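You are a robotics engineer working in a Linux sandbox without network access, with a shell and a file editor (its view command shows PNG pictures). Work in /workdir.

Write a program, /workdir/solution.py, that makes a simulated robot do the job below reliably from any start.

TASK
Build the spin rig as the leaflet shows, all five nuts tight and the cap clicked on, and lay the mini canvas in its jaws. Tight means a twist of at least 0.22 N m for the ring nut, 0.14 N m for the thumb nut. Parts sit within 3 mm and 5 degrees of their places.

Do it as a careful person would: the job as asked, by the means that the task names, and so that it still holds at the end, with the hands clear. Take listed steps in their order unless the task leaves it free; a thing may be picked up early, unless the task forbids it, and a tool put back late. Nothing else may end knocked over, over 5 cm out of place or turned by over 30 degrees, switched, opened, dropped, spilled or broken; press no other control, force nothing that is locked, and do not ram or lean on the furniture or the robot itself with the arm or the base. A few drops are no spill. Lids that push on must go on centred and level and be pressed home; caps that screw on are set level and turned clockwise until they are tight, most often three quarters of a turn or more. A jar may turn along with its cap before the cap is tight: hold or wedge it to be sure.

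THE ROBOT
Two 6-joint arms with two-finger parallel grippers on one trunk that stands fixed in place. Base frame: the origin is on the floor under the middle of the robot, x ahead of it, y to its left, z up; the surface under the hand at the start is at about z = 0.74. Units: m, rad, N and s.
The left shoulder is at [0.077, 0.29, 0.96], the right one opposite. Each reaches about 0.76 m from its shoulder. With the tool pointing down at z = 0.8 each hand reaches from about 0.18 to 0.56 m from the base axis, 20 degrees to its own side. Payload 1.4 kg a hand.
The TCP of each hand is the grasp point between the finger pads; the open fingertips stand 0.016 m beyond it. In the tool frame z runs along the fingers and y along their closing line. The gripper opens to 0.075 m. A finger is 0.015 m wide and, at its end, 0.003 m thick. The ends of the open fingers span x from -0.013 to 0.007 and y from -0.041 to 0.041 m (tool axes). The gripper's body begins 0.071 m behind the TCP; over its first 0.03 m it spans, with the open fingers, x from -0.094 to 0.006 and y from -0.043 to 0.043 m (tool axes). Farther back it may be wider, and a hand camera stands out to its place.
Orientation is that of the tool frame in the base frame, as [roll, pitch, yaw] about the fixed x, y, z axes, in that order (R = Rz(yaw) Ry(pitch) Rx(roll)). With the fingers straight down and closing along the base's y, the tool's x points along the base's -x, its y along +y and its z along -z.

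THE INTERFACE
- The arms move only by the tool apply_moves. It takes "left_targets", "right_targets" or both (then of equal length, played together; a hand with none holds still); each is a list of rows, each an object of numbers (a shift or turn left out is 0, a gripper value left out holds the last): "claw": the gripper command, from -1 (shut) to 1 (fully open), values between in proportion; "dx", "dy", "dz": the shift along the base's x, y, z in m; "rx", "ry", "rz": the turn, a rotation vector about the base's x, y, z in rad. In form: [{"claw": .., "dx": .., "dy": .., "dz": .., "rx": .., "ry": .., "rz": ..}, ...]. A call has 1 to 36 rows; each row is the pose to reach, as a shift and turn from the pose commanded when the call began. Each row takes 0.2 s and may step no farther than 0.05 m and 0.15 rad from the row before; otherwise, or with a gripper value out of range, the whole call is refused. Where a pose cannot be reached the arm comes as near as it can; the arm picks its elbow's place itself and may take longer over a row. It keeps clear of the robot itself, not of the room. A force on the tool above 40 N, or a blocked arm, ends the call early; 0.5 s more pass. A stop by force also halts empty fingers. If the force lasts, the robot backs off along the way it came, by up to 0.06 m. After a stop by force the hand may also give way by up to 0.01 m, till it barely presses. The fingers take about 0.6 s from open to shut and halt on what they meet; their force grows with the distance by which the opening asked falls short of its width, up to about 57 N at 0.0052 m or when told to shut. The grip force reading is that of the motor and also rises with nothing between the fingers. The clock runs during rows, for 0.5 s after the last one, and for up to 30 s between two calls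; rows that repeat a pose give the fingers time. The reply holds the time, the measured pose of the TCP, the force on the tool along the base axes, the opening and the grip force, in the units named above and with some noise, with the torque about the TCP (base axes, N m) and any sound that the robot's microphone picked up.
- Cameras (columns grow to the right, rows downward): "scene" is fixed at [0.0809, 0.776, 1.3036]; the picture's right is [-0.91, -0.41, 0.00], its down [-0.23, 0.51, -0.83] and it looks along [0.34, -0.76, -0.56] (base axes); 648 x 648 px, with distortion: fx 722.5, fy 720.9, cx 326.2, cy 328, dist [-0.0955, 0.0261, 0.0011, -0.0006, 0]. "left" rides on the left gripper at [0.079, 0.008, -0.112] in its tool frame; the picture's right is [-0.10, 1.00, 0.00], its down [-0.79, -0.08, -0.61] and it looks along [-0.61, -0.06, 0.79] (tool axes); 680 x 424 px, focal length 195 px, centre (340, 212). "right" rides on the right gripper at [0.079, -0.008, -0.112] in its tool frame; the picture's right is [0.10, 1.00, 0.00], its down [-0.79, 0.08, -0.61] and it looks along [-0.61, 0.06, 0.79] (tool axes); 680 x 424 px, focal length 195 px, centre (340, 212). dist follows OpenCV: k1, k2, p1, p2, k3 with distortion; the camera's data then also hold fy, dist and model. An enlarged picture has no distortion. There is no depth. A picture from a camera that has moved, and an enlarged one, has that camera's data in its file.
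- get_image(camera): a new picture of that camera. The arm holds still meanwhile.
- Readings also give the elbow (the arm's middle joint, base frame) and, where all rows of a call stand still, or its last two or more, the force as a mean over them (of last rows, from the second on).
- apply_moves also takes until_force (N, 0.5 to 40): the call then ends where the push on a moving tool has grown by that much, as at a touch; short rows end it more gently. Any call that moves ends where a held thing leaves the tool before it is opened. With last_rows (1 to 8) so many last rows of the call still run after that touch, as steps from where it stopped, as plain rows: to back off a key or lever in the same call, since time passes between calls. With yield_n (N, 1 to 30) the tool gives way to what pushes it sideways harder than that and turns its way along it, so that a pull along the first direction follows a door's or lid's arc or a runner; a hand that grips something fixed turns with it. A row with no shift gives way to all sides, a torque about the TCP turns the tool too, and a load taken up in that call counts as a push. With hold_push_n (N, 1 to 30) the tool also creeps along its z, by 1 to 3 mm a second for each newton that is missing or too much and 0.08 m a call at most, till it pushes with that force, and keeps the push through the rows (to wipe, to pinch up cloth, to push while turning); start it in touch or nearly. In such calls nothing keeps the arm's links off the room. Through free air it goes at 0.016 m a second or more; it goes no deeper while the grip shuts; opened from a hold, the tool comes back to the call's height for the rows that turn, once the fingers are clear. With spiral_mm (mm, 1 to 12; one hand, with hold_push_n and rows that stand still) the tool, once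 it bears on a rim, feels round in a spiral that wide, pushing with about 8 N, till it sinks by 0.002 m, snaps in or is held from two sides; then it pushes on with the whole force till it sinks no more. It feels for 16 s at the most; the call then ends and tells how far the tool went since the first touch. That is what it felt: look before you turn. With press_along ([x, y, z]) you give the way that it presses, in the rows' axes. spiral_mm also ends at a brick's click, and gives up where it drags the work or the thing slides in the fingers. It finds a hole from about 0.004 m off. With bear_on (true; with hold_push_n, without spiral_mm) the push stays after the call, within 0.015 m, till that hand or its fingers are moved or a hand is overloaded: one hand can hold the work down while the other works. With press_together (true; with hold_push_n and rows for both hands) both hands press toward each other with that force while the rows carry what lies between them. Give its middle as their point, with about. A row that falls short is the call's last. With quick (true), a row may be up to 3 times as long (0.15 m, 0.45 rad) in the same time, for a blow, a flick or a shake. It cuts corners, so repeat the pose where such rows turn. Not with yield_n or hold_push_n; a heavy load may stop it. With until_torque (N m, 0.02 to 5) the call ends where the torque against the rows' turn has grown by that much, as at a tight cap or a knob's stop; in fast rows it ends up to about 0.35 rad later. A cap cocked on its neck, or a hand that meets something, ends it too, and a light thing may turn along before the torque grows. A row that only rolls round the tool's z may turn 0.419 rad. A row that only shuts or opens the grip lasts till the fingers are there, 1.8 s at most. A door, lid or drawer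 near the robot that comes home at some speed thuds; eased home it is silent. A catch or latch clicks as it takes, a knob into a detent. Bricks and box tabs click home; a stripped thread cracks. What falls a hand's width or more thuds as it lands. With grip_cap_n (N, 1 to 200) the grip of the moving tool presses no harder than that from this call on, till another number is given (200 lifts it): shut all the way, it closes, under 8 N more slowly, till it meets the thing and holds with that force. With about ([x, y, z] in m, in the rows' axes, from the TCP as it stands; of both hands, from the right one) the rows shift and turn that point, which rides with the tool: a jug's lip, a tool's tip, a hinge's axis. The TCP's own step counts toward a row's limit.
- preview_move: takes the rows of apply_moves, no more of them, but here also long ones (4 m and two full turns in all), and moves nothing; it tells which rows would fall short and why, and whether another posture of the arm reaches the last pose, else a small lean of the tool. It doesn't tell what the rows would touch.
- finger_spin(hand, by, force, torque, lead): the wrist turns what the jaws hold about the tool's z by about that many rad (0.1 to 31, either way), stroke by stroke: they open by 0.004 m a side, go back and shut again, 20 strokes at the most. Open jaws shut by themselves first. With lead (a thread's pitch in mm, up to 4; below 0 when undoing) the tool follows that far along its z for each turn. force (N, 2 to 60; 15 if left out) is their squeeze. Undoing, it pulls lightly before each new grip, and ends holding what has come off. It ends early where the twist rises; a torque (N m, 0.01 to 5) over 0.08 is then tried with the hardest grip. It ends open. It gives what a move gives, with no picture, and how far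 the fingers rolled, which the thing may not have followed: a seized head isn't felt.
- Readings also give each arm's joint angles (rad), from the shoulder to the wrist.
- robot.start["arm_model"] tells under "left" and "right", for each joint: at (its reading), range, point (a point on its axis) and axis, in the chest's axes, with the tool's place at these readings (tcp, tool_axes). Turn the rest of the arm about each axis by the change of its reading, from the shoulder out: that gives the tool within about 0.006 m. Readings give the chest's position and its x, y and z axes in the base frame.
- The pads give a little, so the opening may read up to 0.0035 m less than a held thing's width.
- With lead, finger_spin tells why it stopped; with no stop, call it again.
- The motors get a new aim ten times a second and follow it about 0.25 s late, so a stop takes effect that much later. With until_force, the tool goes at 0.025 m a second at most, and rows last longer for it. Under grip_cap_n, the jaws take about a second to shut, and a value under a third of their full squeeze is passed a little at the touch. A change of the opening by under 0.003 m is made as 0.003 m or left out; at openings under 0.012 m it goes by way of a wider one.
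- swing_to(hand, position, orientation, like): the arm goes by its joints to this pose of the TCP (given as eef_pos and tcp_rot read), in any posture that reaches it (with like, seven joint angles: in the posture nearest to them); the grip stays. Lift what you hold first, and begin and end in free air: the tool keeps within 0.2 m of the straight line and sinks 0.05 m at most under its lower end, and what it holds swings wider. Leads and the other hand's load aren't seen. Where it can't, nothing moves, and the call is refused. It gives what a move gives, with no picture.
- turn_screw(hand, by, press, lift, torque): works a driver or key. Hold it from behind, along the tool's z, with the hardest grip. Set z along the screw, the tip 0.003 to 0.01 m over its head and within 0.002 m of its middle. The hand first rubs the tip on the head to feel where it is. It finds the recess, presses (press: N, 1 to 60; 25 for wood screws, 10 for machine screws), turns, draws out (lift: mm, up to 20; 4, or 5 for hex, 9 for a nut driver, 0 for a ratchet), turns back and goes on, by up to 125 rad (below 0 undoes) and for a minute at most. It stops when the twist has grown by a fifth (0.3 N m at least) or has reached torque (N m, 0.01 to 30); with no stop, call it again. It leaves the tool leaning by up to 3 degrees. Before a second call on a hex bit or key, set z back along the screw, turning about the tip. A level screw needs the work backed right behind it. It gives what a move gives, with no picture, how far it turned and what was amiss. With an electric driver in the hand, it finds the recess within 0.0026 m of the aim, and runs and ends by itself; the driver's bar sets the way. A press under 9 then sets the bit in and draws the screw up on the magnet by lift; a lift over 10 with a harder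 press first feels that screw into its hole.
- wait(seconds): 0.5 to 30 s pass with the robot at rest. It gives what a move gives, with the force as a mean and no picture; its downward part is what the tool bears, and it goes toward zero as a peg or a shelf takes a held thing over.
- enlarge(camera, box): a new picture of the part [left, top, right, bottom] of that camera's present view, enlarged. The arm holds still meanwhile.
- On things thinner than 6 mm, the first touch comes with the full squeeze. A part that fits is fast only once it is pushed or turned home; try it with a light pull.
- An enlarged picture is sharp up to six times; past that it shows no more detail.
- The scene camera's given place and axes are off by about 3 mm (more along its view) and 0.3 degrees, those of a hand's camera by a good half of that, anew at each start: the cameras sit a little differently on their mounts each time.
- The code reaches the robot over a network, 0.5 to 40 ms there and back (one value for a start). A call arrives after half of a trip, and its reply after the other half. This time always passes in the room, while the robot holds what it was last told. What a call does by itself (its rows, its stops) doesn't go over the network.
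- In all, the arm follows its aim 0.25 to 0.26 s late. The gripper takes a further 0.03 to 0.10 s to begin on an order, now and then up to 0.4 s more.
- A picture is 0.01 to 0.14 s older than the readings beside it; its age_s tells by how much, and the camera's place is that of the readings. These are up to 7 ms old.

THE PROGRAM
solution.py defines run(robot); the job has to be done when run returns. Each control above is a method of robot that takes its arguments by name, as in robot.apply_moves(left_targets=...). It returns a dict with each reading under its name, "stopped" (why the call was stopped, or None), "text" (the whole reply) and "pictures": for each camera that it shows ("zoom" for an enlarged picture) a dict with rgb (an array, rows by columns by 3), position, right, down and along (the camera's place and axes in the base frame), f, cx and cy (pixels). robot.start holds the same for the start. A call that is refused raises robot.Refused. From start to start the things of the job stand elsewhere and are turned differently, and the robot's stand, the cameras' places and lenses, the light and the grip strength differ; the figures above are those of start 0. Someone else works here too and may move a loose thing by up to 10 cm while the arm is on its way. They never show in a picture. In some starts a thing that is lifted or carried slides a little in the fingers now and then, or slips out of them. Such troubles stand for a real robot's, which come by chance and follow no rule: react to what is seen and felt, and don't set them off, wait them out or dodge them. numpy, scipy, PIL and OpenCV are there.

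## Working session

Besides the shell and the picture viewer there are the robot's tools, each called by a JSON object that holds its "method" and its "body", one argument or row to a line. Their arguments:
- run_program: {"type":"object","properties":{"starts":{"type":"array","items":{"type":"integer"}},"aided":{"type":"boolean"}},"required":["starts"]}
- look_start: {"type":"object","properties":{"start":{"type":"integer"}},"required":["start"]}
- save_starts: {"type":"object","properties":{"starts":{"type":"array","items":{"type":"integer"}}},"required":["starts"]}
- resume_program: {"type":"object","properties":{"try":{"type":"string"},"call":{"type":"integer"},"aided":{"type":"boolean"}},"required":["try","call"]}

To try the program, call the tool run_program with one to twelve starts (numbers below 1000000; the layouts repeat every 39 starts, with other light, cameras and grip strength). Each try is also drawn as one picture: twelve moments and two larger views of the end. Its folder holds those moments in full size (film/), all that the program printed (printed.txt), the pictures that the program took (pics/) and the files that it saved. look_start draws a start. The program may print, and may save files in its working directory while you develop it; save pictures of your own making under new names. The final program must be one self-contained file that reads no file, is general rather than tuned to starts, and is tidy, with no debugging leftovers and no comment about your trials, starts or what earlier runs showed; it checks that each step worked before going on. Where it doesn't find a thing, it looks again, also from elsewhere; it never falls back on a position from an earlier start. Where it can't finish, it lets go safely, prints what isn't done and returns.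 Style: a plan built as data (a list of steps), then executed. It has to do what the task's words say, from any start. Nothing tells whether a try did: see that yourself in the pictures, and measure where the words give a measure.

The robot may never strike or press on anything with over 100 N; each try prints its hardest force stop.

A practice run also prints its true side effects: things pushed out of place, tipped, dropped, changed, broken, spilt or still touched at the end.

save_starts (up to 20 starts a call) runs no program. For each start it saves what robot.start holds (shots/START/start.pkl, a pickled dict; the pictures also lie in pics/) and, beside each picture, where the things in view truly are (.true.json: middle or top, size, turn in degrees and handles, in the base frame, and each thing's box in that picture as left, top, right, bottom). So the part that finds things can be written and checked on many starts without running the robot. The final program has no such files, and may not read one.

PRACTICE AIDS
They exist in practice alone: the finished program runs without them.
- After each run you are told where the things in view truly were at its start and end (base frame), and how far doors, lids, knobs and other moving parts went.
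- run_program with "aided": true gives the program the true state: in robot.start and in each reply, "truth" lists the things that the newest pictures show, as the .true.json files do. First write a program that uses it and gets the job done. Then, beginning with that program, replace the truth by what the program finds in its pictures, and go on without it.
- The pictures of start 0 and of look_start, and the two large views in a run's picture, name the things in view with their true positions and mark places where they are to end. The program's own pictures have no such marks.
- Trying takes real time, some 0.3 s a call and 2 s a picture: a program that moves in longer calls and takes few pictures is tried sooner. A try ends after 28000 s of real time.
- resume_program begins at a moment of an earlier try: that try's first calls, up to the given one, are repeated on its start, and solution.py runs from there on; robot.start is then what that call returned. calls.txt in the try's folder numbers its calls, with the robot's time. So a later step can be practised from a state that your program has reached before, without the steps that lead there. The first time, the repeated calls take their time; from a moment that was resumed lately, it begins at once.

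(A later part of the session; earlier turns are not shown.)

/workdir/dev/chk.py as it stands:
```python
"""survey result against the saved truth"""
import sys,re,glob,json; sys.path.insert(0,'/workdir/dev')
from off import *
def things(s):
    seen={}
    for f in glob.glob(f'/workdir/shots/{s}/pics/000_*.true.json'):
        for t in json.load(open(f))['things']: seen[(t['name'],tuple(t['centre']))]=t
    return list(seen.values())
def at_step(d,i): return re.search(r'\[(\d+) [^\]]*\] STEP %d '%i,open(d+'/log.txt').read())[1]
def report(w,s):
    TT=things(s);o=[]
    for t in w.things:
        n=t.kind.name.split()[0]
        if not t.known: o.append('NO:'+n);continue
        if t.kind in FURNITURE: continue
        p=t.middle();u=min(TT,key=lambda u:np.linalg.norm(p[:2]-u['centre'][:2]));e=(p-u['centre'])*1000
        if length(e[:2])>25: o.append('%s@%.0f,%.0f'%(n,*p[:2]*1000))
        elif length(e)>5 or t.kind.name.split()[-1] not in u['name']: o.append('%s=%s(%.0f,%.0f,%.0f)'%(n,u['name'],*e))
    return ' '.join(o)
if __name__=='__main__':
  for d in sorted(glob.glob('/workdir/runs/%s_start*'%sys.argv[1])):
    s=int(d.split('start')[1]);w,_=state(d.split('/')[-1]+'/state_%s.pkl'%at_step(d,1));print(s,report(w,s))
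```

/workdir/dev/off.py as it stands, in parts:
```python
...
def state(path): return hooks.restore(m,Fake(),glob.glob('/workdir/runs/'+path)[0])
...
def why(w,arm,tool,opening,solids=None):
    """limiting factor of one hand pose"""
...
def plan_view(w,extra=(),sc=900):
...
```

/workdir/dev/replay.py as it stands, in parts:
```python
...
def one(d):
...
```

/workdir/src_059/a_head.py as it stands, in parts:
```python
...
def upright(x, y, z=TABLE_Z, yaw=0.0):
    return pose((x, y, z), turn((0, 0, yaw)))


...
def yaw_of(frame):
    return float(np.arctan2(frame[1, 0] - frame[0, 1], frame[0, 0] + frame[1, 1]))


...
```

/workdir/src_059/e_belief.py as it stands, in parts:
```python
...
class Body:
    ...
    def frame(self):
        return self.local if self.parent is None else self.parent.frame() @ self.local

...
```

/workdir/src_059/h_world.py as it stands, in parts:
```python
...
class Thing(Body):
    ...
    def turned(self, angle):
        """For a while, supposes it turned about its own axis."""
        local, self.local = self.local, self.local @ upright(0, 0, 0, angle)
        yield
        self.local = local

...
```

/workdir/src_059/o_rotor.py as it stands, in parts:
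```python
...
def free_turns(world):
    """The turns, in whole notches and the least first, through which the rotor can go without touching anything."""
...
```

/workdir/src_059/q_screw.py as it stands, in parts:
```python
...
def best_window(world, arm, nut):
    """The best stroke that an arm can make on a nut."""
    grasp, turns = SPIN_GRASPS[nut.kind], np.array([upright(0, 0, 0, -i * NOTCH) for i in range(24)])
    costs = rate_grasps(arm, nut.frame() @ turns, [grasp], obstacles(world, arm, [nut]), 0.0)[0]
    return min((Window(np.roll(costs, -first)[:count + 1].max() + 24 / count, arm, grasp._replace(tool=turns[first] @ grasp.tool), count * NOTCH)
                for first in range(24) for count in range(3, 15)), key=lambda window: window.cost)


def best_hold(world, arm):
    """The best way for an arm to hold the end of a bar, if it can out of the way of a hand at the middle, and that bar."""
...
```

```bash
cd /workdir; cat src/p_fetch.py src/q_screw.py
```

```text
# ---------------------------------------------------------------- getting a part into the right hand

STAGING_COST, DIP_COST = 1.5, 7.0
ROTOR_DISC = Shape().drum(130, 52, 106)
Seat = namedtuple('Seat', 'carrier frames')
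Seat.__doc__ = 'A place on the rig: the kind of part that carries it, and the poses that fill it, in the axes of that part.'
Errand = namedtuple('Errand', 'cost thing choice onward angle spots', defaults=[None, None, None, 0.0, None])
Errand.__doc__ = 'How to take a thing after turning the rotor by angle; spots are places to set it down on first, and their costs.'
NO_WAY = Errand(np.inf)


def open_seats(world, step):
    taken = [thing.frame()[:3, 3] for thing in world.all(step.kind) if thing.fitted]
    return [seat for seat in step.seats
            if all(length(carry(world.one(seat.carrier).frame(), seat.frames[0, :3, 3]) - place) > 0.009 for place in taken)]


def rate_seats(world, arm, thing, step, grasps):
    """For each grasp, open seat and pose on it, the cost of fitting the thing so."""
    goals = np.array([world.one(seat.carrier).frame() @ seat.frames for seat in open_seats(world, step)])
    return rate_places(world, arm, thing, grasps, raised(goals, step.rest), step.catches[0] + ABOVE_ENTRY)


def rate_fitting(world, thing, step, angle):
    """For each arm and grasp, the least cost of fitting the thing with the rotor turned so."""
    with world.one(HUB).turned(angle):
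        costs = {arm: rate_seats(world, arm, thing, step, GRASPS[thing.kind]).min(axis=(1, 2)) for arm in world.arms}
    if thing.kind is CANVAS:
        return {arm: np.tile((cost.reshape(len(DIPS), -1) + DIP_COST * DIPS[:, None]).min(axis=0), len(DIPS)) for arm, cost in costs.items()}
    return costs


def errand_for(world, thing, onward, angle=0.0, spots=None):
    with world.one(HUB).turned(angle):
        choice = best_pick(world, thing, onward, world.arms)
    return Errand(choice.cost + turning_cost(angle), thing, choice, onward, angle, spots) if choice else NO_WAY


def cheapest(errands, enough):
    """The first of the errands that costs no more than enough, else the cheapest."""
    best = NO_WAY
    for errand in errands:
        best = errand if errand.cost < best.cost else best
        if best.cost <= enough:
            break
    return best


def free_spots(world, thing, count):
    """Poses on the table with room round them, as near as may be to where both arms work well. The canvas goes back on its block."""
    if thing.kind is CANVAS:
        return np.array([[world.one(RISER).frame() @ upright(0, 0, 0, yaw) @ CANVAS.usual[0] for yaw in np.arange(24) * NOTCH]])
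    spots = np.array([(x, y, TABLE_Z + 0.004) for x in np.arange(0.23, 0.5, 0.015) for y in np.arange(-0.48, 0.49, 0.015)])
    radius = 0.04 if thing.kind.large else thing.shape.ball[1]
    clear = np.linalg.norm(spots[:, :2] - world.one(BASE).frame()[:2, 3], axis=1) - 0.13
    for other in world.things:
        if other.known and other is not thing and not other.fitted:
            level = spots + (other.frame()[2, 3] - TABLE_Z) * UP
            clear = np.minimum(clear, other.shape.distance(carry(inverse(other.frame()), level)))
    reaches = np.linalg.norm(spots[:, None, :2] - np.array(list(SHOULDERS.values()))[:, :2], axis=2)
    costs = reaches.max(axis=1) - 3 * np.minimum(clear - radius, 0.04) + 0.5 * np.abs(spots[:, 0] - 0.33)
    costs[clear < radius + 0.015] = np.inf
    chosen = []
    while len(chosen) < count and (costs.min() < np.inf or not chosen):
        chosen.append(spots[costs.argmin()])
        costs[np.linalg.norm(spots - chosen[-1], axis=1) < 0.07] = np.inf
    return np.array([[upright(x, y, TABLE_Z, yaw) for yaw in np.arange(12) * 2 * NOTCH] for x, y, _ in chosen])


def stagings(world, thing, onward, turns):
    """Errands that take a thing to a place from which it can go on, whichever way the rotor stands."""
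    grasps, spots = GRASPS[thing.kind], free_spots(world, thing, 8)
    with world.sparing(ROTOR_DISC, world.one(BASE).frame()):
        holding = {arm: rate_places(world, arm, thing, grasps, spots, STANDOFF) for arm in world.arms}
    own = np.array([grasp.cost for grasp in grasps])
    after = np.min([(holding[arm] + (onward[arm] + own)[:, None, None]).min(axis=0) for arm in world.arms], axis=0)
    if len(spins(thing.kind)) > 4:
        after[:] = after.min(axis=1, keepdims=True)
    totals = {arm: (holding[arm] + after).min(axis=(1, 2)) + STAGING_COST for arm in world.arms}
    return (errand_for(world, thing, totals, angle, (spots, after)) for angle in turns)


def leanings(kind, grasp):
    """How a grasp stands to the table when its thing does so upright, or leaning; it costs much where it may then topple."""
    skin, axis = kind.shape.skin(0.004), unit(grasp.tool[:3, 1] * (1, 1, 0))
    half = (skin @ np.cross(axis, UP)).max()
    safe = min(0.6 * np.arctan2(half, kind.shape.ball[0][2]), np.arcsin(min(0.012 / half, 1)))
    shares = (0, 0.5, -0.5, 1, -1) + (1.5, -1.5, 2.5, -2.5, 4, -4) * (kind in RIGHTING_GRASPS)
    for share, flip in itertools.product(shares, (0, np.pi) if kind in REVERSIBLE else (0,)):
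        rotation = turn((flip + share * safe) * axis)
        yield grasp._replace(tool=pose(-(skin @ rotation[2]).min() * UP, rotation) @ grasp.tool, cost=3 * abs(share))


def best_landing(world, arm, spots, extra):
    """The best pose in which to set the held thing down on one of the spots, which cost this much extra, and how high to let go."""
    thing, least, landing = arm.held, np.inf, None
    for grasp in [as_held(arm)] if thing.kind is CANVAS else leanings(thing.kind, as_held(arm)):
        if grasp.cost + np.min(extra) < least:
            costs = rate_places(world, arm, thing, [grasp], spots, STANDOFF)[0] + extra + grasp.cost
            if costs.min() < least:
                least, landing = costs.min(), (spots.reshape(-1, 4, 4)[costs.argmin()] @ grasp.tool @ thing.local, grasp.hover)
    if landing is None:
        raise NoRoom('there is no place to set the %s down' % thing.kind.name)
    LOG('set down', landing[0][:3, 3] * 1000, least, angle_between(landing[0][:3, 2], UP) / DEG)
    return landing


def set_down(world, arm, spots, extra=0.0):
    """Sets the held thing down in the best of these poses."""
    thing, (goal, hover) = arm.held, best_landing(world, arm, spots, extra)

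    def tool(height):
        return raised(goal, height) @ inverse(thing.local)
    go_before(world, arm, tool(0.04))
    watch_held(world, arm)
    if length(gap(tool(0.04), arm.frame())[3:]) > 12 * DEG:
        raise Trouble('the %s has turned in the fingers' % thing.kind.name)
    glide(arm, tool(hover + 0.008), 0.008)
    glide(arm, tool(hover - 0.003), 0.003, free=False)
    place = upright(*thing.middle()[:2], spots[0, 0, 2, 3], yaw_of(thing.frame()))
    let_go(arm)
    thing.found(place)
    inspect(world, arm, thing)


def carry_out(world, errand):
    return pick(world, errand.thing, errand.choice, errand.onward).arm


def loose_things(world, kind):
    """The things of a kind that lie about, as far as they are known."""
    loose = [thing for thing in world.all(kind) if not thing.fitted]
    if not any(thing.known for thing in loose):
        survey(world, loose[:1])
    if not any(thing.known for thing in loose):
        raise Trouble('no %s was found' % kind.name)
    return [thing for thing in loose if thing.known]


def anyhow(world, thing):
    """What each grasp of a thing costs afterwards, when any will do."""
    return {arm: np.zeros(len(grasps_of(thing))) for arm in world.arms}


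def best_errand(world, step):
    """The best way to fetch a part for the step: straight, after a turn of the rotor, or by way of another place."""
    loose = loose_things(world, step.kind)
    things = [thing for thing in loose if not thing.has_fallen()]
    turns = free_turns(world) if world.one(HUB).fitted else [0.0]
    turns = [angle for angle in turns if abs(angle) < 3.5 * NOTCH or round(angle / NOTCH) % 2 == 0]
    if not things:
        spots = [free_spots(world, loose[0], 8)]
        return cheapest((errand_for(world, loose[0], anyhow(world, loose[0]), angle, spots) for angle in turns), BEARABLE_COST)
    fitting = lru_cache(None)(lambda angle: rate_fitting(world, things[0], step, angle))
    best = cheapest((cheapest([errand_for(world, thing, fitting(angle), angle) for thing in things], 0) for angle in turns), FAIR_COST)
    LOG('direct', best.cost, best.angle / DEG)
    if best.cost > BEARABLE_COST and step.kind is not CANVAS:
        onward = {arm: np.min([fitting(angle)[arm] + turning_cost(angle) for angle in turns], axis=0) for arm in world.arms}
        staged = (errand for thing in things for errand in stagings(world, thing, onward, turns[:7]))
        best = cheapest(itertools.chain([best], staged), BEARABLE_COST)
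        LOG('staged', best.cost, best.angle / DEG)
    return best


def fetch(world, step):
    """Takes a part for the step with a hand that can fit it, and tells that arm. Parts that stay out of reach are looked for anew."""
    for arm in world.arms:
        if arm.held:
            watch_held(world, arm)
            return arm
    for _ in range(6):
        errand = best_errand(world, step)
        if errand is NO_WAY:
            break
        if errand.angle:
            turn_rotor(world, errand.angle)
        elif errand.spots:
            set_down(world, carry_out(world, errand), *errand.spots)
        else:
            return carry_out(world, errand)
    if world.arms[0].caution < 0.3:
        for thing in loose_things(world, step.kind):
            thing.lose()
    raise NoRoom('the %s cannot be brought to its seat' % step.kind.name)


def best_mating(world, arm, step):
    """Chooses the seat for the held part."""
    seats, costs = open_seats(world, step), rate_seats(world, arm, arm.held, step, [as_held(arm)])[0]
    LOG('place cost', costs.min())
    if costs.min() == np.inf:
        raise NoRoom('the %s cannot be fitted as it is held' % step.kind.name)
    seat, way = np.unravel_index(costs.argmin(), costs.shape)
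    return Mating(world, arm, world.one(seats[seat].carrier), seats[seat].frames[way], step.catches)


def best_laying(world, arm, step):
    """Chooses how the held canvas comes down: as level as the arm can hold it, else with its far side first."""
    hub, grasp, options = world.one(HUB), as_held(arm), []
    ahead = unit(grasp.tool[:3, 2] * (1, 1, 0))
    for seat, dip in itertools.product(step.seats[0].frames, np.arange(0, 19, 2) * DEG):
        tilted = seat @ pose(0.075 * np.abs(ahead).max() * np.sin(dip) * UP, turn(dip * np.cross(UP, ahead)))
        cost = rate_places(world, arm, arm.held, [grasp], (hub.frame() @ tilted)[None], step.catches[0] + ABOVE_ENTRY)[0, 0]
        options.append((cost + 0.6 * DIP_COST * dip, seat, tilted))
    cost, seat, tilted = min(options, key=lambda option: option[0])
    LOG('lay cost', cost, angle_between(UP, tilted[:3, 2]) / DEG)
    if cost == np.inf:
        raise NoRoom('the canvas cannot be laid as it is held')
    return Mating(world, arm, hub, tilted, step.catches), seat
# ---------------------------------------------------------------- tightening nuts

AMPLE_TWIST = 0.13
RUNNING_GRIP = 25
SPIN_GRASPS = {RING_NUT: pinches(36, 3, force=45)[0], THUMB_NUT: pinches(19.6, 4.2, force=55)[0]}
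HOLDS = [grasp for sign in (-1, 1) for grasp in pinches(30, 0, sign * 116, (90 + 90 * sign,), 30, pitches=(64, 58, 52, 45, 35))
         + pinches(6, 13, sign * 113, range(0, 360, 20), 30, 1.0, (64, 55, 45))]
SPINNING_HAND = Shape().drum(45, 0, 45).drum(80, 45, 71).drum(112, 71, 160).drum(85, 160, 260)
Window = namedtuple('Window', 'cost arm grasp angle')
Window.__doc__ = 'A grasp from which a hand can roll clockwise by angle.'


def height_over_seat(nut, step):
    return nut.local[2, 3] - step.seats[0].frames[0, 2, 3]


def best_window(world, arm, nut):
    """The best stroke that an arm can make on a nut."""
    grasp, turns = SPIN_GRASPS[nut.kind], np.array([upright(0, 0, 0, -i * NOTCH) for i in range(24)])
    costs = rate_grasps(arm, nut.frame() @ turns, [grasp], obstacles(world, arm, [nut]), 0.0)[0]
    return min((Window(np.roll(costs, -first)[:count + 1].max() + 24 / count, arm, grasp._replace(tool=turns[first] @ grasp.tool), count * NOTCH)
                for first in range(24) for count in range(3, 15)), key=lambda window: window.cost)


def best_hold(world, arm):
    """The best way for an arm to hold the end of a bar, if it can out of the way of a hand at the middle, and that bar."""
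    bars = [world.one(kind) for kind in BARS]
    frames, solids = np.array([bar.frame() for bar in bars]), obstacles(world, arm)
    spinning = [(SPINNING_HAND, world.one(RING_NUT).frame(), 0.006)]
    costs = np.minimum(rate_grasps(arm, frames, HOLDS, solids + spinning, 0.0), rate_grasps(arm, frames, HOLDS, solids, 0.0) + 3)
    costs += [[grasp.cost] for grasp in HOLDS]
    grasp, bar = np.unravel_index(costs.argmin(), costs.shape)
    return Choice(costs.min(), arm, HOLDS[grasp]), bars[bar]


def ready_to_spin(world, nut):
    """Turns the rotor to where a hand works well on the nut, with the other hand holding a bar if the nut is the middle one."""
    def cost(arm, angle):
        with world.one(HUB).turned(angle):
            holding = best_hold(world, arm.partner)[0].cost if nut.kind is RING_NUT else 0
            return best_window(world, arm, nut).cost + holding + turning_cost(angle)
    turns = [angle for angle in free_turns(world) if nut.kind is not RING_NUT or abs(angle) < 0.8]
    least, angle, side = min((cost(arm, angle), angle, side) for angle in turns for side, arm in enumerate(world.arms))
    LOG('spin', side, least, angle / DEG)
    if least == np.inf:
        raise NoRoom('the %s cannot be turned where it is' % nut.kind.name)
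    if angle:
        turn_rotor(world, angle)
    arm = world.arms[side]
    if nut.kind is RING_NUT:
        choice, bar = best_hold(world, arm.partner)
        if choice.cost == np.inf:
            raise NoRoom('the rotor cannot be held')
        stand_before(world, choice.arm, bar, choice.grasp)
        grip(world, choice.arm, bar, choice.grasp)
    window = best_window(world, arm, nut)
    if window.cost == np.inf:
        raise NoRoom('there is no room to turn the %s' % nut.kind.name)
    return window


def run_down(arm, nut, angle, step, **options):
    """Turns a gripped nut clockwise and follows it down, bearing on it till its thread has caught. Tells whether nothing stopped it."""
    return roll(arm, nut.frame(), -angle, np.r_[-step.pitch * angle / (2 * np.pi) * UP, 0, 0, 0], free=False,
                bend=arm.bend_for(-1.0 * (nut.screwed < 4) * UP, nut.middle()), **options)


def wring(arm, nut, angle, step):
    """Turns a gripped nut till it resists, and then on in small steps. Tells whether the wrist felt it to be tight."""
    axis, start = nut.frame(), arm.frame()
    friction = arm.friction.terms[5, 2] * STIFFNESS[5]
    ran = run_down(arm, nut, angle, step, rest=1, until_torque=0.1)
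    done, held, twists = 2 - wrap(yaw_of(arm.frame() @ inverse(start)) + 2), inverse(axis) @ arm.frame(), [0, 0]
    LOG('  stroke %.0f of %.0f' % (done / DEG, angle / DEG), 'Tz %.2f %.2f' % (arm.torque[2], friction), 'h %.1f' % (1000 * height_over_seat(nut, step)), 'total %.0f' % ((nut.screwed + done) / DEG))
    for more in np.arange(2 * DEG, 0 if ran else min(angle - done, 40 * DEG), 2 * DEG):
        checked(arm, arm.follow(arm.joints_for(axis @ upright(0, 0, 0, -more) @ held)[None], rest=1, free=False))
        twists.append(arm.torque[2] - friction)
        if min(twists[-2:]) > step.twist + AMPLE_TWIST:
            break
    LOG('    twist', np.round(twists, 2).tolist()) if not ran else None
    return sorted(twists)[-2] > step.twist + (AMPLE_TWIST if len(twists) < 18 else AMPLE_TWIST / 2)


def stroke(arm, nut, angle, step):
    """Grips a nut, turns it and lets go: briskly while it is well above its seat, else feeling for it to come tight."""
    brisk = nut.screwed + angle < step.thread - 0.9
    shut_on(arm, nut, RUNNING_GRIP if brisk else arm.grasp.force)
    if brisk:
        checked(arm, run_down(arm, nut, angle, step, rest=0, quick=True))
        LOG('  brisk %.0f' % (angle / DEG), 'Tz %.2f' % arm.torque[2], 'h %.1f' % (1000 * height_over_seat(nut, step)), arm.force, 'w %.1f' % (1000 * arm.opening))
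    else:
        nut.tight = wring(arm, nut, angle, step)
    arm.open_to(arm.grasp.width + 2 * FINGER_GAP)
    nut.screwed += angle
    nut.local = raised(nut.local, -np.clip(height_over_seat(nut, step), 0, step.pitch * angle / (2 * np.pi)))
    nut.doubt(doubts(0, 0.25, 0, 0))


def roll_back(world, window, nut):
    """Rolls the open hand back to where its stroke begins, and centres it on the nut."""
    arm, tool = window.arm, window.grasp.tool

    def behind():
        return wrap(yaw_of(nut.frame() @ tool @ inverse(arm.frame())) - 2) + 2

    def centred(angle):
        return nut.frame() @ upright(0, 0, 0, -angle) @ tool
    if length(gap(centred(behind()), arm.frame())[:2]) > 0.004:
        inspect(world, arm, nut)
    axis = pose(carry(arm.frame(), inverse(tool)[:3, 3]), arm.frame()[:3, :3] @ centred(behind())[:3, :3].T @ nut.frame()[:3, :3])
    checked(arm, roll(arm, axis, behind(), gap(nut.frame(), axis), quick=True))
    short = behind()
    close_in(world, arm, nut, lambda: centred(short), 0.0016)
    return window.angle - short


def tighten(world, step, nut):
    """Runs a nut down its thread, stroke by stroke, till it is tight."""
    window = ready_to_spin(world, nut)
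    arm, angle, most = window.arm, window.angle, max(nut.screwed, step.thread) + 4 * np.pi
    stand_before(world, arm, nut, window.grasp)
    check_seat(world, arm, nut, step.catches[0] - height_over_seat(nut, step))
    reach_round(world, arm, nut, window.grasp)
    while not nut.tight:
        if angle < 2 * NOTCH or nut.screwed > most:
            raise Trouble('the %s does not come down' % nut.kind.name)
        stroke(arm, nut, angle, step)
        if not nut.tight:
            angle = roll_back(world, window, nut)
    for hand in (arm, arm.partner):
        if hand.grasp:
            let_go(hand)
    world.settle_rotor()
    inspect(world, arm, nut)
    LOG('TIGHT', nut.screwed / 2 / np.pi, 1000 * height_over_seat(nut, step))
    if height_over_seat(nut, step) > 0.002:
        nut.tight = False
        raise Trouble('the %s stuck above its seat' % nut.kind.name)
```

```bash
cd /workdir; cat src/z_plan.py; cat dev/full.sh dev/hooks.py dev/ed.py
```

```text
# ---------------------------------------------------------------- the plan

def take_stock(world, step):
    """Finds the base and the parts."""
    if not world.one(BASE).known:
        for arm in world.arms:
            find_camera(world, arm)
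    survey(world, [thing for thing in world.things if thing.kind in KIT], 0.76)
    if not world.one(BASE).known:
        raise Trouble('the base was not found')


def slip_on(world, step):
    mating = best_mating(world, fetch(world, step), step)
    with suppress(Dropped):
        mating.start()
        mating.sink(step.rest + as_held(mating.arm).hover)
    mating.leave(step.rest)


def screw_on(world, step):
    def slack_nuts():
        return [nut for nut in world.all(step.kind) if nut.fitted and not nut.tight]
    if not slack_nuts():
        slip_on(world, step)
    CHECKPOINT(world)
    tighten(world, step, slack_nuts()[0])


def click_on(world, step):
    mating = best_mating(world, fetch(world, step), step)
    mating.start()
    mating.arm.heard = ''
    mating.feel_height()
    mating.sink(step.rest)
    if not mating.press():
        raise Trouble('the %s did not click' % step.kind.name)
    mating.release()


def lay_in(world, step):
    arm = fetch(world, step)
    mating, seat = best_laying(world, arm, step)
    mating.start()
    mating.sink(step.rest)
    drop = gap(seat @ as_held(arm).tool, mating.seat @ as_held(arm).tool)[2]
    open_hand(arm)
    glide(arm, raised(arm.frame(), drop), 0.004)
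    mating.seat = seat
    mating.leave()


def stand_back(world, step):
    free_hands(world, keep=False)
    for arm in world.arms:
        park(world, arm)


class Step:
    """One thing to do with a part. It may catch at heights above its seat and comes to rest at another, all in mm."""

    def __init__(self, action, kind=None, seats=(), catches=(), rest=0.0, pitch=0.0, twist=0.0):
        self.action, self.kind, self.seats, self.twist = action, kind, seats, twist
        self.catches, self.rest, self.pitch = np.multiply(catches, MM), rest * MM, pitch * MM
        self.thread = 2 * np.pi * rest / pitch if pitch else 0.0

    def __str__(self):
        return self.action.__name__.replace('_', ' ') + (' (%s)' % self.kind.name if self.kind else '')


def on(carrier, z, x=0.0, yaws=range(0, 360, 15)):
    return [Seat(carrier, np.array([upright(x * MM, 0, z * MM, yaw * DEG) for yaw in yaws]))]


JAW_SEATS = [seat for bar in BARS for x, yaw in ((92.7, 0), (-92.7, 180)) for seat in on(bar, 10, x, [yaw])]
STUD_SEATS = [seat for bar in BARS for x in (113, -113) for seat in on(bar, 15.5, x)]
STAND_BACK = Step(stand_back)
PLAN = [
    Step(take_stock),
    Step(make_room_for_column),
    Step(slip_on, WASHER, on(BASE, 30), (62, 56)),
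    Step(slip_on, CAGE, on(BASE, 35), (57, 51)),
    Step(slip_on, WASHER, on(BASE, 41), (51, 45)),
    Step(slip_on, BUSH, on(BASE, 46), (46, 40)),
    Step(slip_on, SLEEVE, on(BASE, 10), (82, 36, 20)),
    Step(slip_on, HUB, on(BASE, HUB_SEAT), (46, 38)),
    Step(make_room_for_rotor),
    Step(slip_on, LOWER_BAR, on(HUB, 8, yaws=(0, 180)), (38, 31, 6)),
    Step(slip_on, UPPER_BAR, on(LOWER_BAR, 0, yaws=(90, -90)), (33, 26, 5)),
    Step(slip_on, WIDE_WASHER, on(HUB, 18), (28, 21)),
    Step(screw_on, RING_NUT, on(HUB, 22), (24, 17.5), rest=4.5, pitch=1.5, twist=0.22),
    Step(click_on, CAP, on(BASE, 86), (6,), rest=1.5),
    *[Step(slip_on, JAW, JAW_SEATS, (17, 5))] * 4,
    *[Step(screw_on, THUMB_NUT, STUD_SEATS, (11.5,), rest=6, pitch=1, twist=0.14)] * 4,
    Step(lay_in, CANVAS, on(HUB, 46, yaws=range(0, 360, 90)), (12,)),
]


# ---------------------------------------------------------------- carrying out the plan

ATTEMPTS = 8
PATIENCE = 4200  # seconds on the robot's clock, after which no step is tried again


def free_hands(world, keep):
    """Takes both hands into free air. What they hold is put down, unless it is to be kept."""
    for arm in world.arms:
        back_off(world, arm)
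    world.settle_rotor()
    for arm in world.arms:
        if arm.held and not keep:
            set_down(world, arm, free_spots(world, arm.held, 8))


def accomplish(world, step):
    """Tries a step till it has worked, keeping less distance each time that there was no room. Tells whether it has."""
    caution = 1.0
    for attempt in range(ATTEMPTS):
        for arm in world.arms:
            arm.caution = caution
        try:
            if attempt:
                free_hands(world, keep=step.kind is CANVAS or bool(step.seats) and attempt % 2)
            step.action(world, step)
            return True
        except (Trouble, world.robot.Refused) as trouble:
            print('%s: %s' % (step, trouble))
            LOG('TROUBLE', TRACE())
            CHECKPOINT(world)
            caution *= 0.45 if isinstance(trouble, NoRoom) else 1
        if step is not STAND_BACK and max(arm.clock for arm in world.arms) > PATIENCE:
            break
    return False


def execute(world, steps):
    """Goes through the steps as far as they work, clears the hands and tells what is left."""
    left = list(itertools.dropwhile(lambda step: accomplish(world, step), steps))
    accomplish(world, STAND_BACK)
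    print('Not done: ' + '; '.join(map(str, left)) if left else 'The spin rig is built and the canvas lies in its jaws.')


def run(robot):
    execute(World(robot), PLAN)
#!/bin/bash
# usage: full.sh [last plan index]  -> dev solution that runs the plan from the start
cat > /workdir/solution.py <<EOT
import sys; sys.path.insert(0,'/workdir/dev')
import hooks
m=hooks.module()
def run(robot):
    R=hooks.install(m,robot);w=m.World(R)
    try: m.execute(w,m.PLAN[:${1}])
    except Exception: m.LOG('CRASH',hooks.tb());m.CHECKPOINT(w)
    m.LOG('END')
EOT
"""development hooks: log + overlays + checkpoints"""
import os
os.environ['OMP_NUM_THREADS']=os.environ['OPENBLAS_NUM_THREADS']='1'
import sys,time,pickle,types,glob
import numpy as np,cv2
cv2.setNumThreads(1)
np.set_printoptions(suppress=True,linewidth=200,precision=1)
def module():
    m=types.ModuleType('sol');sys.modules['sol']=m
    for f in sorted(glob.glob('/workdir/src/*.py')): exec(compile(open(f).read(),f,'exec'),m.__dict__)
    return m
T0=time.time();CAP_S=[3*3600]
class TimeUp(Exception): pass
class Rob:
    """counts calls and logs odd replies"""
    def __init__(s,r,log,n=0): s.cost={};s.r,s.start,s.Refused,s.n,s.t,s.log,s.last=r,r.start,r.Refused,n,0,log,None
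    def __getattr__(s,k):
        f=getattr(s.r,k)
        def g(**a):
            if time.time()-T0>CAP_S[0] or os.path.exists('/tmp/abort'): raise TimeUp()
            t0=time.time()
            try: rep=f(**a)
            except s.Refused as e: pickle.dump((k,a,str(e)),open('replies.pkl','ab'));raise
            pickle.dump((k,a,dict(rep,real=time.time()-t0,pictures={n:{x:v for x,v in p.items() if x!='rgb'} for n,p in rep.get('pictures',{}).items()})),open('replies.pkl','ab'))
            s.n+=1;c=s.cost.setdefault(k,np.zeros(3));c+=(1,time.time()-t0,rep.get('time_s',s.t)-s.t);s.t=rep.get('time_s',s.t);s.last=rep
            if rep.get('stopped') or 'out of reach' in rep['text'] or 'heard' in rep or k in('finger_spin',) or 'hold_push_n' in a:
                s.log('  !',k,{x:v for x,v in a.items() if 'targets' not in x},' | '.join(l for l in rep['text'].splitlines() if not l.startswith(('left_','right_','chest','time_s','left joints','right joints')))[:600])
            return rep
        return g
def install(m,robot,n=0):
    f=open('log.txt','a',buffering=1);os.makedirs('ov',exist_ok=True)
    def log(*a): print('[%d %.0fs c%.0f]'%(R.n,R.t,time.process_time()),*a,file=f)
    pickle.dump(robot.start,open('start.pkl','wb'))
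    R=Rob(robot,log,n);m.LOG=log;m.CHECKPOINT=lambda w,x=None:save(m,w,str(R.n),R.index if x is None else x);m.TRACE=tb;R.index=0
    os.system('cp -r /workdir/src .')
    acc=m.accomplish
    def acc2(w,step):
        log('STEP',R.index,step);m.CHECKPOINT(w);ok=acc(w,step);R.index+=1
        if not ok: log('FAILED',step)
        if step is m.STAND_BACK: log('COST',R.cost)
        return ok
    m.accomplish=acc2
    sight=m.World.sight
    def sight2(w,arm,views,bodies,*a,**k):
        sg=sight(w,arm,views,bodies,*a,**k);nv=len(views);st=sg.fit.steps
        nm=lambda b:b.kind.name.split()[-1] if hasattr(b,'kind') else 'fing'
        if sys._getframe(1).f_code.co_name!='trial': log('  see',arm.side[0],' '.join('%s:%.2f/%d:%.1f'%(nm(b),sg.support[b],sg.count[b],1000*m.length(st[i*nv,:3])) for i,b in enumerate(bodies)))
        if sys._getframe(1).f_code.co_name=='trial': return sg
        ims=[];fr=[m.nudged(t.frame,s) for t,s in zip(sg.terms,st)]
        for j,v in enumerate(views):
            im=v.rgb[:,:,::-1].copy()
            for i in range(j,len(sg.terms),nv):
                t=sg.terms[i];oth=[(sg.terms[o].shape,fr[o],-.00015) for o in range(j,len(sg.terms),nv) if o!=i]
                for p in m.visible_edges(m.Term(v,t.shape,fr[i],t.blockers+oth),7)[1]: cv2.circle(im,tuple(np.round(p*16).astype(int)),12,(0,0,255) if sg.fit.support[i]>.5 else (255,0,255),-1,cv2.LINE_AA,4)
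            ims.append(im)
        cv2.imwrite('ov/%04d.jpg'%R.n,np.hstack([cv2.resize(i,(round(i.shape[1]*424/i.shape[0]),424)) for i in ims]),[1,88])
        return sg
    m.World.sight=sight2
    follow=m.Arm.follow;lf=open('lags.txt','a',buffering=1)
    def follow2(a,path,*x,**k):
        b=a.motors;done=follow(a,path,*x,**k)
        if done and k.get('free',True) and k.get('rest',2): print(a.side,len(path),*np.round(np.r_[a.motors,a.motors-b,m.solve_joints(a.side,a.command)-a.motors,path[-1]-path[max(-4,-len(path))],a.joints()-path[-1]],4),file=lf)
        return done
    m.Arm.follow=follow2
    obs=m.Mating.observe
    def obs2(mt):
        obs(mt);t=R.last.get('truth') or []
        if isinstance(t,dict): t=t['things']
        b=mt.world.one(m.BASE);tb=[x for x in t if x['name']=='round rig base']
        if tb: R.tb=np.array(tb[0]['centre'])
        if t and 'tb' in R.__dict__:
            p=mt.thing.middle()-b.middle()+R.tb;x=min(t,key=lambda x:np.linalg.norm(x['centre']-p));log('    bias',mt.thing.kind.name,(p-x['centre'])*1000,'tilt',x['tilt'],'gauge %.3f'%mt.world.gauges[mt.thing.shape].share)
    m.Mating.observe=obs2
    return R
class P(pickle.Pickler):
    def persistent_id(s,o): return s.ids.get(id(o))
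class U(pickle.Unpickler):
    def persistent_load(s,k): return s.objs[k]
def shared(m,R):
    o={'robot':R}
    for k,v in m.__dict__.items():
        if isinstance(v,m.Kind): o[k]=v;o[k+'.shape']=v.shape
    for s in m.FINGERS: o['F%d'%s]=m.FINGERS[s]
    return o
def save(m,w,tag,extra=None):
    R=w.robot;p=P(open('state_%s.pkl'%tag,'wb'));p.ids={id(v):k for k,v in shared(m,R).items()};p.dump((w,R.n,extra))
def restore(m,R,path):
    u=U(open(path,'rb'));u.objs=shared(m,R);w,n,extra=u.load();R.n=n;w.spared=[];w.gauges=getattr(w,'gauges',None) or {k.shape:m.Gauge(w.belief,k.shape) for k in m.KIT+m.FURNITURE};[setattr(a,'friction',m.Friction()) for a in w.arms if not hasattr(a,'friction')];[setattr(a,'caution',1.0) for a in w.arms];[setattr(t,'tight',False) for t in w.things if not hasattr(t,'tight')];w.arms[0].partner,w.arms[1].partner=w.arms[::-1];return w,extra
def truth(R,*names):
    t=R.last.get('truth') or []
    if isinstance(t,dict): t=t['things']
    return 'TRUE '+'; '.join('%s %s yaw %s tilt %s'%(x['name'],np.round(np.array(x['centre'])*1000),x.get('yaw'),x.get('tilt')) for x in t if any(n in x['name'] for n in names))
def scene_zoom(R,point,name,half=22):
    p=R.start['pictures'].get('scene') or R.get_image(camera='scene')['pictures']['scene']
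    d=np.array(point)-p['position'];z=d@p['along'];x,y=d@p['right']/z,d@p['down']/z;k=1-0.0955*(x*x+y*y);u,v=p['cx']+p['f']*x*k,p['cy']+p['f']*y*k
    im=R.enlarge(camera='scene',box=[int(u-54),int(v-54),int(u+54),int(v+54)])['pictures']['zoom']['rgb'];c=im.shape[0]//2;h=half*6
    cv2.imwrite('ov/s_%s.jpg'%name,cv2.resize(im[c-h:c+h,c-h:c+h,::-1],(440,440),interpolation=cv2.INTER_CUBIC))
def tb():
    import traceback
    t,e,b=sys.exc_info();return 'EXC %r @ '%e+' '.join('%s:%d'%(f.name,f.lineno) for f in traceback.extract_tb(b)[1:])
def near(R,p,r=0.05):
    t=R.last.get('truth') or []
    if isinstance(t,dict): t=t['things']
    return 'TRUE '+'; '.join('%s %s y%d t%s'%(x['name'].split()[-1],np.round(np.array(x['centre'])*1000).astype(int),x.get('yaw'),x.get('tilt')) for x in t if np.linalg.norm(x['centre']-p)<r)
"""tiny editing helper"""
import re
class F:
    def __init__(s,n): s.p='/workdir/src/%s.py'%n if '/' not in n else '/workdir/'+n;s.s=open(s.p).read()
    def rep(s,a,b,n=1):
        assert s.s.count(a)>=1,(s.p,'missing',a[:60]);assert n!=1 or s.s.count(a)==1,(s.p,'many',a[:60]);s.s=s.s.replace(a,b);return s.save()
    def put(s,name,text):
        """replace def/class name (at any indent) by text"""
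        g=list(re.finditer(r'^( *)(def|class) %s\b'%name,s.s,re.M));assert len(g)==1,(s.p,name,len(g));g=g[0]
        e=re.compile(r'\n+(?=^ {0,%d}\S)|\n*\Z'%len(g[1]),re.M).search(s.s,g.end())
        s.s=s.s[:g.start()]+text.strip('\n')+s.s[e.start():] if text else s.s[:g.start()]+s.s[e.end():];return s.save()
    def before(s,name,text):
        g=re.search(r'^( *)(@\w+.*\n *)?(def|class) %s\b'%name,s.s,re.M);s.s=s.s[:g.start()]+text.strip('\n')+('\n\n' if g[1] else '\n\n\n')+s.s[g.start():];return s.save()
    def save(s): open(s.p,'w').write(s.s);return s
```

```bash
cd /workdir; cat dev/off.py dev/dry.py dev/mklay.py; grep -n "STEP 12" -A400 runs/059_start14/log.txt | grep -v "see \|miss\|bias\|sank\|servo" | cut -c1-220 | head -30; ls runs/059_start14/state_*
```

```text
"""offline: restore a checkpoint without a robot"""
import sys,glob; sys.path.insert(0,'/workdir/dev')
import hooks,lib
m=hooks.module();globals().update({k:v for k,v in m.__dict__.items() if not k.startswith('__')})
m.LOG=print
class Fake: n=0
def state(path): return hooks.restore(m,Fake(),glob.glob('/workdir/runs/'+path)[0])
def pic(path): return View.of(lib.loadpic(glob.glob('/workdir/runs/'+path)[0]))
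def why(w,arm,tool,opening,solids=None):
    """limiting factor of one hand pose"""
    q=arm.joints_for(tool)[None];o=[]
    if arm.leeway(q)[0]<.03: mo=q[0]-arm.errors[OFFSET];return 'j%d'%(1+np.minimum(mo-JOINT_LOW,JOINT_HIGH-mo).argmin())
    names={id(k.shape):k.name for k in KIT+FURNITURE};solids=solids or obstacles(w,arm)
    for n,mv in zip('fore wrist palm cam fing root fing root'.split(),hand_movers(link_frames(arm.side,q),arm.tool_at(q),opening)):
        if room([mv],TRUNK[1:])[0]<=0: o.append(n+'-floor')
        o+=[n+'-'+names.get(id(s[0]),'robot') for s in solids if room([mv],[s],False)[0]<=0]
    return o[0] if o else ('ok' if hand_room(arm,q,opening,solids)[0]>0 else 'read-trunk')
def plan_view(w,extra=(),sc=900):
    im=np.full((int(.85*sc),int(1.3*sc),3),255,np.uint8)
    def dots(P,c):
        for p in P: cv2.circle(im,(int((.7-p[1])*sc),int((.9-p[0])*sc)),1,c,-1)
    dots(PLATFORM.skin(.02),(160,160,160))
    for i,t in enumerate(w.things):
        if t.known: dots(carry(t.frame(),t.shape.skin(.012 if t.kind is STAND else .004)),{'yellow':(0,180,220),'blue':(220,60,0),'red':(0,0,220),'dark':(40,40,40),'white':(200,200,150)}.get(t.kind.colour,(130,130,130)))
    for shape,fr in extra: dots(carry(fr,shape.skin(.012)),(0,160,0))
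    return im
"""dry run of the planner with ideal motion and sight: dry.py LAYOUT..."""
import sys,json,glob,time,os; sys.path.insert(0,'/workdir/dev')
from chk import *
import pickle
NAMES={'round rig base':BASE,'bearing washer':WASHER,'ball cage':CAGE,'splash sleeve':SLEEVE,'bronze bush':BUSH,'rig hub':HUB,'lower cross bar':LOWER_BAR,'upper cross bar':UPPER_BAR,'wide clamp washer':WIDE_WASHER,'canvas jaw':JAW,'mini canvas':CANVAS,'ring nut':RING_NUT}
class Rob:
    class Refused(Exception): pass
    start=pickle.load(open('/workdir/shots/0/start.pkl','rb'));n=0
S={'t':0,'pics':0,'hits':[],'w':None}
def follow(a,path,rest=2,free=True,bend=None,**k):
    w=S['w'];path=np.asarray(path);S['t']+=0.2*(len(path)+rest)+.5;who=[sys._getframe(i).f_code.co_name for i in (1,2,3)]
    lee=a.leeway(path).min()
    if lee<0: S['hits'].append('%s LIMIT %.2f %s'%(S['i'],lee,who[1]))
    if 'travel' not in who and who[:2]!=['roll','turn_rotor']:
        near=[t for t in w.things if t.known and t.shape.distance(carry(inverse(t.frame())@a.frame(),[(0,0,PAD_POINT)]))[0]<.002]
        r=hand_room(a,path[::2],a.opening,obstacles(w,a,near)+arm_solids(w,a.partner)).min()
        if r<-0.0019: S['hits'].append('%s hit %.0f %s'%(S['i'],r*1000,who[1]))
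    q=a.in_range(path[-1],0);a.take_stance(q-a.twist(q),np.zeros(6),a.opening);return True
def fingers(a,**k):
    S['t']+=1.3;a.take_stance(a.motors,a.last_way,a.grasp.width-.001 if a.claw==-1 else (a.claw+1)/2*.075)
def picture(a,box=None): S['pics']+=1;return a.lens
m.Arm.torque=m.Arm.force=np.zeros(3)
def stroke2(arm,nut,angle,step):
    roll(arm,nut.frame(),-angle);return height_over_seat(nut,step)<step.pitch*angle/2/np.pi
m.Arm.follow=follow;m.Arm.work_fingers=fingers;m.Arm.picture=picture;m.wring=stroke2
m.World.sight=lambda w,arm,views,bodies,*a,**k:Sighting(None,None,None,None,dict.fromkeys(bodies,1.),dict.fromkeys(bodies,100))
m.World.believe=lambda w,s,*a,**k:list(s.support);m.in_sight=lambda w,a,v,things,most:things[:most]
m.scan_rotor=lambda w,a:None;m.Mating.press=lambda s:True;m.Mating.feel_height=lambda s:None
def layout(s):
    w=World(Rob());rng=np.random.default_rng(s)
    for a in w.arms: a.errors[OFFSET]=rng.normal(0,1,6)*[.008,.012,.015,.04,.04,.05];a.known=None
    L=pickle.load(open('/workdir/out/layouts.pkl','rb'))[s]
    for t,(name,fr) in zip(w.things,L):
        assert t.kind.name==name
        if fr is not None: t.found(fr)
    return w
def one(s,first=1,w=None):
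    f=open('/workdir/out/dry/%d.txt'%s,'w',buffering=1);tr=[]
    def log(*a):
        print('[%.0fs c%.0f]'%(S['t'],time.process_time()-c0),*a,file=f)
        if a[0]=='TROUBLE': tr.append('%d %s'%(S['i'],a[1].split("'")[1]))
        if a[0].startswith(('set down','turn rotor')): marks.append('%s%d'%(a[0][0],S['i']))
    m.LOG=log;m.CHECKPOINT=lambda *a:None;m.TRACE=hooks.tb;m.print=lambda *a:None;m.ATTEMPTS=4;c0=time.process_time();marks=[]
    S.update(t=0,pics=0,hits=[],i=0);w=S['w']=w or layout(s);res='OK'
    try:
        for a in w.arms: park(w,a)
        for i,step in list(enumerate(PLAN+[STAND_BACK]))[first:]:
            S['i']=i;log('STEP',i,step);os.chdir('/workdir/out/dry');hooks.save(m,w,'%d'%s,i)
            if not m.accomplish(w,step): res='FAILED %d %s'%(i,step);break
    except Exception: res='CRASH '+hooks.tb()
    return '%d %s %.0fs pics %d cpu %.0f %s | %s | %s'%(s,res,S['t'],S['pics'],time.process_time()-c0,' '.join(marks),'; '.join(dict.fromkeys(tr)),'; '.join(dict.fromkeys(S['hits']))[:200])
def saved(s): return hooks.restore(m,Rob(),'/workdir/out/dry/state_%d.pkl'%s)
def again(s):
    w,i=saved(s);return one(s,i,w)
if __name__=='__main__':
    from multiprocessing import Pool
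    os.makedirs('/workdir/out/dry',exist_ok=True);ag=sys.argv[1]=='again'
    for l in Pool(2).imap(again if ag else one,[int(a) for a in sys.argv[1+ag:]]): print(l,flush=True)
"""layouts for dry runs: from surveys (mklay.py replay RUN | state RUN)"""
import sys; sys.path.insert(0,'/workdir/dev')
from replay import *
import pickle
P='/workdir/out/layouts.pkl'
def get(d):
    w=replay(d)[0] if sys.argv[1]=='replay' else state(d.split('/')[-1]+'/state_%s.pkl'%at_step(d,1))[0]
    return int(d.split('start')[1])%39,[(t.kind.name,t.frame() if t.known else None) for t in w.things]
if __name__=='__main__':
    from multiprocessing import Pool
    L=pickle.load(open(P,'rb')) if os.path.exists(P) else {}
    L.update(Pool(2).map(get,glob.glob('/workdir/runs/%s*'%sys.argv[2])));pickle.dump(L,open(P,'wb'));print(sorted(L))
519:[373 517s c108] STEP 12 screw on (ring nut)
520-[373 517s c109] direct 1.2728149883148605 0.0
521-[373 517s c109] approach ring nut right cost 1.27 3
528-[384 534s c109]   shut 34.5 of 36.0
530-[386 536s c110]   in hand [ 1.9  0.  -1.4  0.1  0.5 -0. ]
531-[386 536s c110] place cost 0.36320107486174935
553-[400 554s c111]    swept [ 0.6  0.2 14.9  0.2  0.2 -0.1]
563-[407 561s c112] SITS ring nut [ 0.1  0.1  4.7  0.1  0.2 -0. ]
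564-[407 561s c117] spin 0 inf -45.0
565-[407 561s c117] TROUBLE EXC NoRoom('the ring nut cannot be turned where it is') @ screw_on:27 tighten:119 ready_to_spin:46
566-[407 561s c122] spin 0 inf -45.0
567-[407 561s c122] TROUBLE EXC NoRoom('the ring nut cannot be turned where it is') @ screw_on:27 tighten:119 ready_to_spin:46
568-[407 561s c127] spin 0 inf -45.0
569-[407 561s c127] TROUBLE EXC NoRoom('the ring nut cannot be turned where it is') @ screw_on:27 tighten:119 ready_to_spin:46
570-[407 561s c132] spin 0 inf -45.0
571-[407 561s c132] TROUBLE EXC NoRoom('the ring nut cannot be turned where it is') @ screw_on:27 tighten:119 ready_to_spin:46
572-[407 561s c137] spin 0 inf -45.0
573-[407 561s c137] TROUBLE EXC NoRoom('the ring nut cannot be turned where it is') @ screw_on:27 tighten:119 ready_to_spin:46
574-[407 561s c142] spin 0 inf -45.0
575-[407 561s c142] TROUBLE EXC NoRoom('the ring nut cannot be turned where it is') @ screw_on:27 tighten:119 ready_to_spin:46
576-[407 561s c147] spin 0 inf -45.0
577-[407 561s c147] TROUBLE EXC NoRoom('the ring nut cannot be turned where it is') @ screw_on:27 tighten:119 ready_to_spin:46
578-[407 561s c152] spin 0 inf -45.0
579-[407 561s c152] TROUBLE EXC NoRoom('the ring nut cannot be turned where it is') @ screw_on:27 tighten:119 ready_to_spin:46
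580-[407 561s c152] FAILED screw on (ring nut)
581-[407 561s c152] STEP 13 stand back
582-[408 597s c152] COST {'enlarge': array([144. ,  98.2,   0. ]), 'swing_to': array([2. , 1.9, 1.6]), 'apply_moves': array([ 231. , 1415.2,  595.4]), 'get_image': array([31., 21.,  0.])}
583-[408 597s c152] END
runs/059_start14/state_0.pkl
runs/059_start14/state_139.pkl
runs/059_start14/state_182.pkl
runs/059_start14/state_225.pkl
runs/059_start14/state_263.pkl
runs/059_start14/state_28.pkl
runs/059_start14/state_303.pkl
runs/059_start14/state_343.pkl
runs/059_start14/state_373.pkl
runs/059_start14/state_407.pkl
runs/059_start14/state_64.pkl
runs/059_start14/state_97.pkl
```

```bash
cd /workdir; python dev/mklay.py state 059; cat > /tmp/a.py <<'E'
import sys; sys.path.insert(0,'/workdir/dev')
from off import *
from collections import Counter
w,_=state('059_start14/state_407.pkl')
for a in w.arms: a.caution=1
nut=w.one(RING_NUT);hub=w.one(HUB)
print(nut.frame()[:3,3]*1000,yaw_of(w.one(LOWER_BAR).frame())/DEG,np.array(free_turns(w))/DEG)
for a in w.arms: print(a.errors[OFFSET]*1000)
for ang in free_turns(w):
  if abs(ang)<.8:
    with hub.turned(ang):
        print(round(ang/DEG),[(a.side,'win %.2f %.0f'%(best_window(w,a,nut).cost,best_window(w,a,nut).angle/DEG),'hold %.2f'%best_hold(w,a)[0].cost) for a in w.arms])
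for a in w.arms:
    g=SPIN_GRASPS[RING_NUT]
    print(a.side,[why(w,a,nut.frame()@upright(0,0,0,i*NOTCH)@g.tool,.048) for i in range(24)])
    print(Counter(why(w,a,w.one(k).frame()@g.tool,g.width+.012) for g in HOLDS for k in BARS))
cv2.imwrite('out/a.png',plan_view(w,sc=600))
E
python /tmp/a.py
```

```text
[0, 1, 2, 3, 4, 5, 6, 7, 8, 9, 10, 11, 12, 13, 14, 15, 16, 17, 18, 19]
[482.   35.7 812.8] 88.06013053059142 [   0.  -15.   15.  -30.   30.  -45.   45.  -60.   60.  -75.   75.  -90.   90. -105.  105. -120.  120. -135.  135. -150.  150. -165.  165. -180.  180.]
[-14.7 -12.2   0.4 -34.3   9.3  -0.2]
[-29.1  -0.6  -8.4  50.4 -15.6 -74.9]
0 [('left', 'win inf 45', 'hold 1.34'), ('right', 'win inf 45', 'hold 1.21')]
-15 [('left', 'win inf 45', 'hold 2.44'), ('right', 'win inf 45', 'hold 1.15')]
15 [('left', 'win inf 45', 'hold 1.21'), ('right', 'win inf 45', 'hold 1.42')]
-30 [('left', 'win inf 45', 'hold 1.70'), ('right', 'win inf 45', 'hold 1.16')]
30 [('left', 'win inf 45', 'hold 1.15'), ('right', 'win inf 45', 'hold 2.35')]
-45 [('left', 'win inf 45', 'hold 1.21'), ('right', 'win inf 45', 'hold 1.28')]
45 [('left', 'win inf 45', 'hold 1.21'), ('right', 'win inf 45', 'hold 1.31')]
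left ['ok', 'ok', 'ok', 'ok', 'j6', 'j6', 'j6', 'j6', 'j6', 'j6', 'j6', 'ok', 'ok', 'ok', 'ok', 'j3', 'j3', 'j3', 'j3', 'j3', 'j3', 'j3', 'j3', 'j3']
Counter({'ok': 74, 'j4': 66, 'j6': 54, 'cam-upper bar': 16, 'cam-lower bar': 15, 'j3': 11})
right ['j3', 'j3', 'j3', 'j3', 'j3', 'j3', 'j3', 'j3', 'ok', 'j6', 'j6', 'j6', 'j6', 'j6', 'j6', 'j6', 'ok', 'j3', 'j3', 'j3', 'j3', 'j3', 'j3', 'j3']
Counter({'j6': 67, 'ok': 63, 'j4': 49, 'j3': 21, 'cam-lower bar': 16, 'cam-upper bar': 14, 'read-trunk': 6})
```

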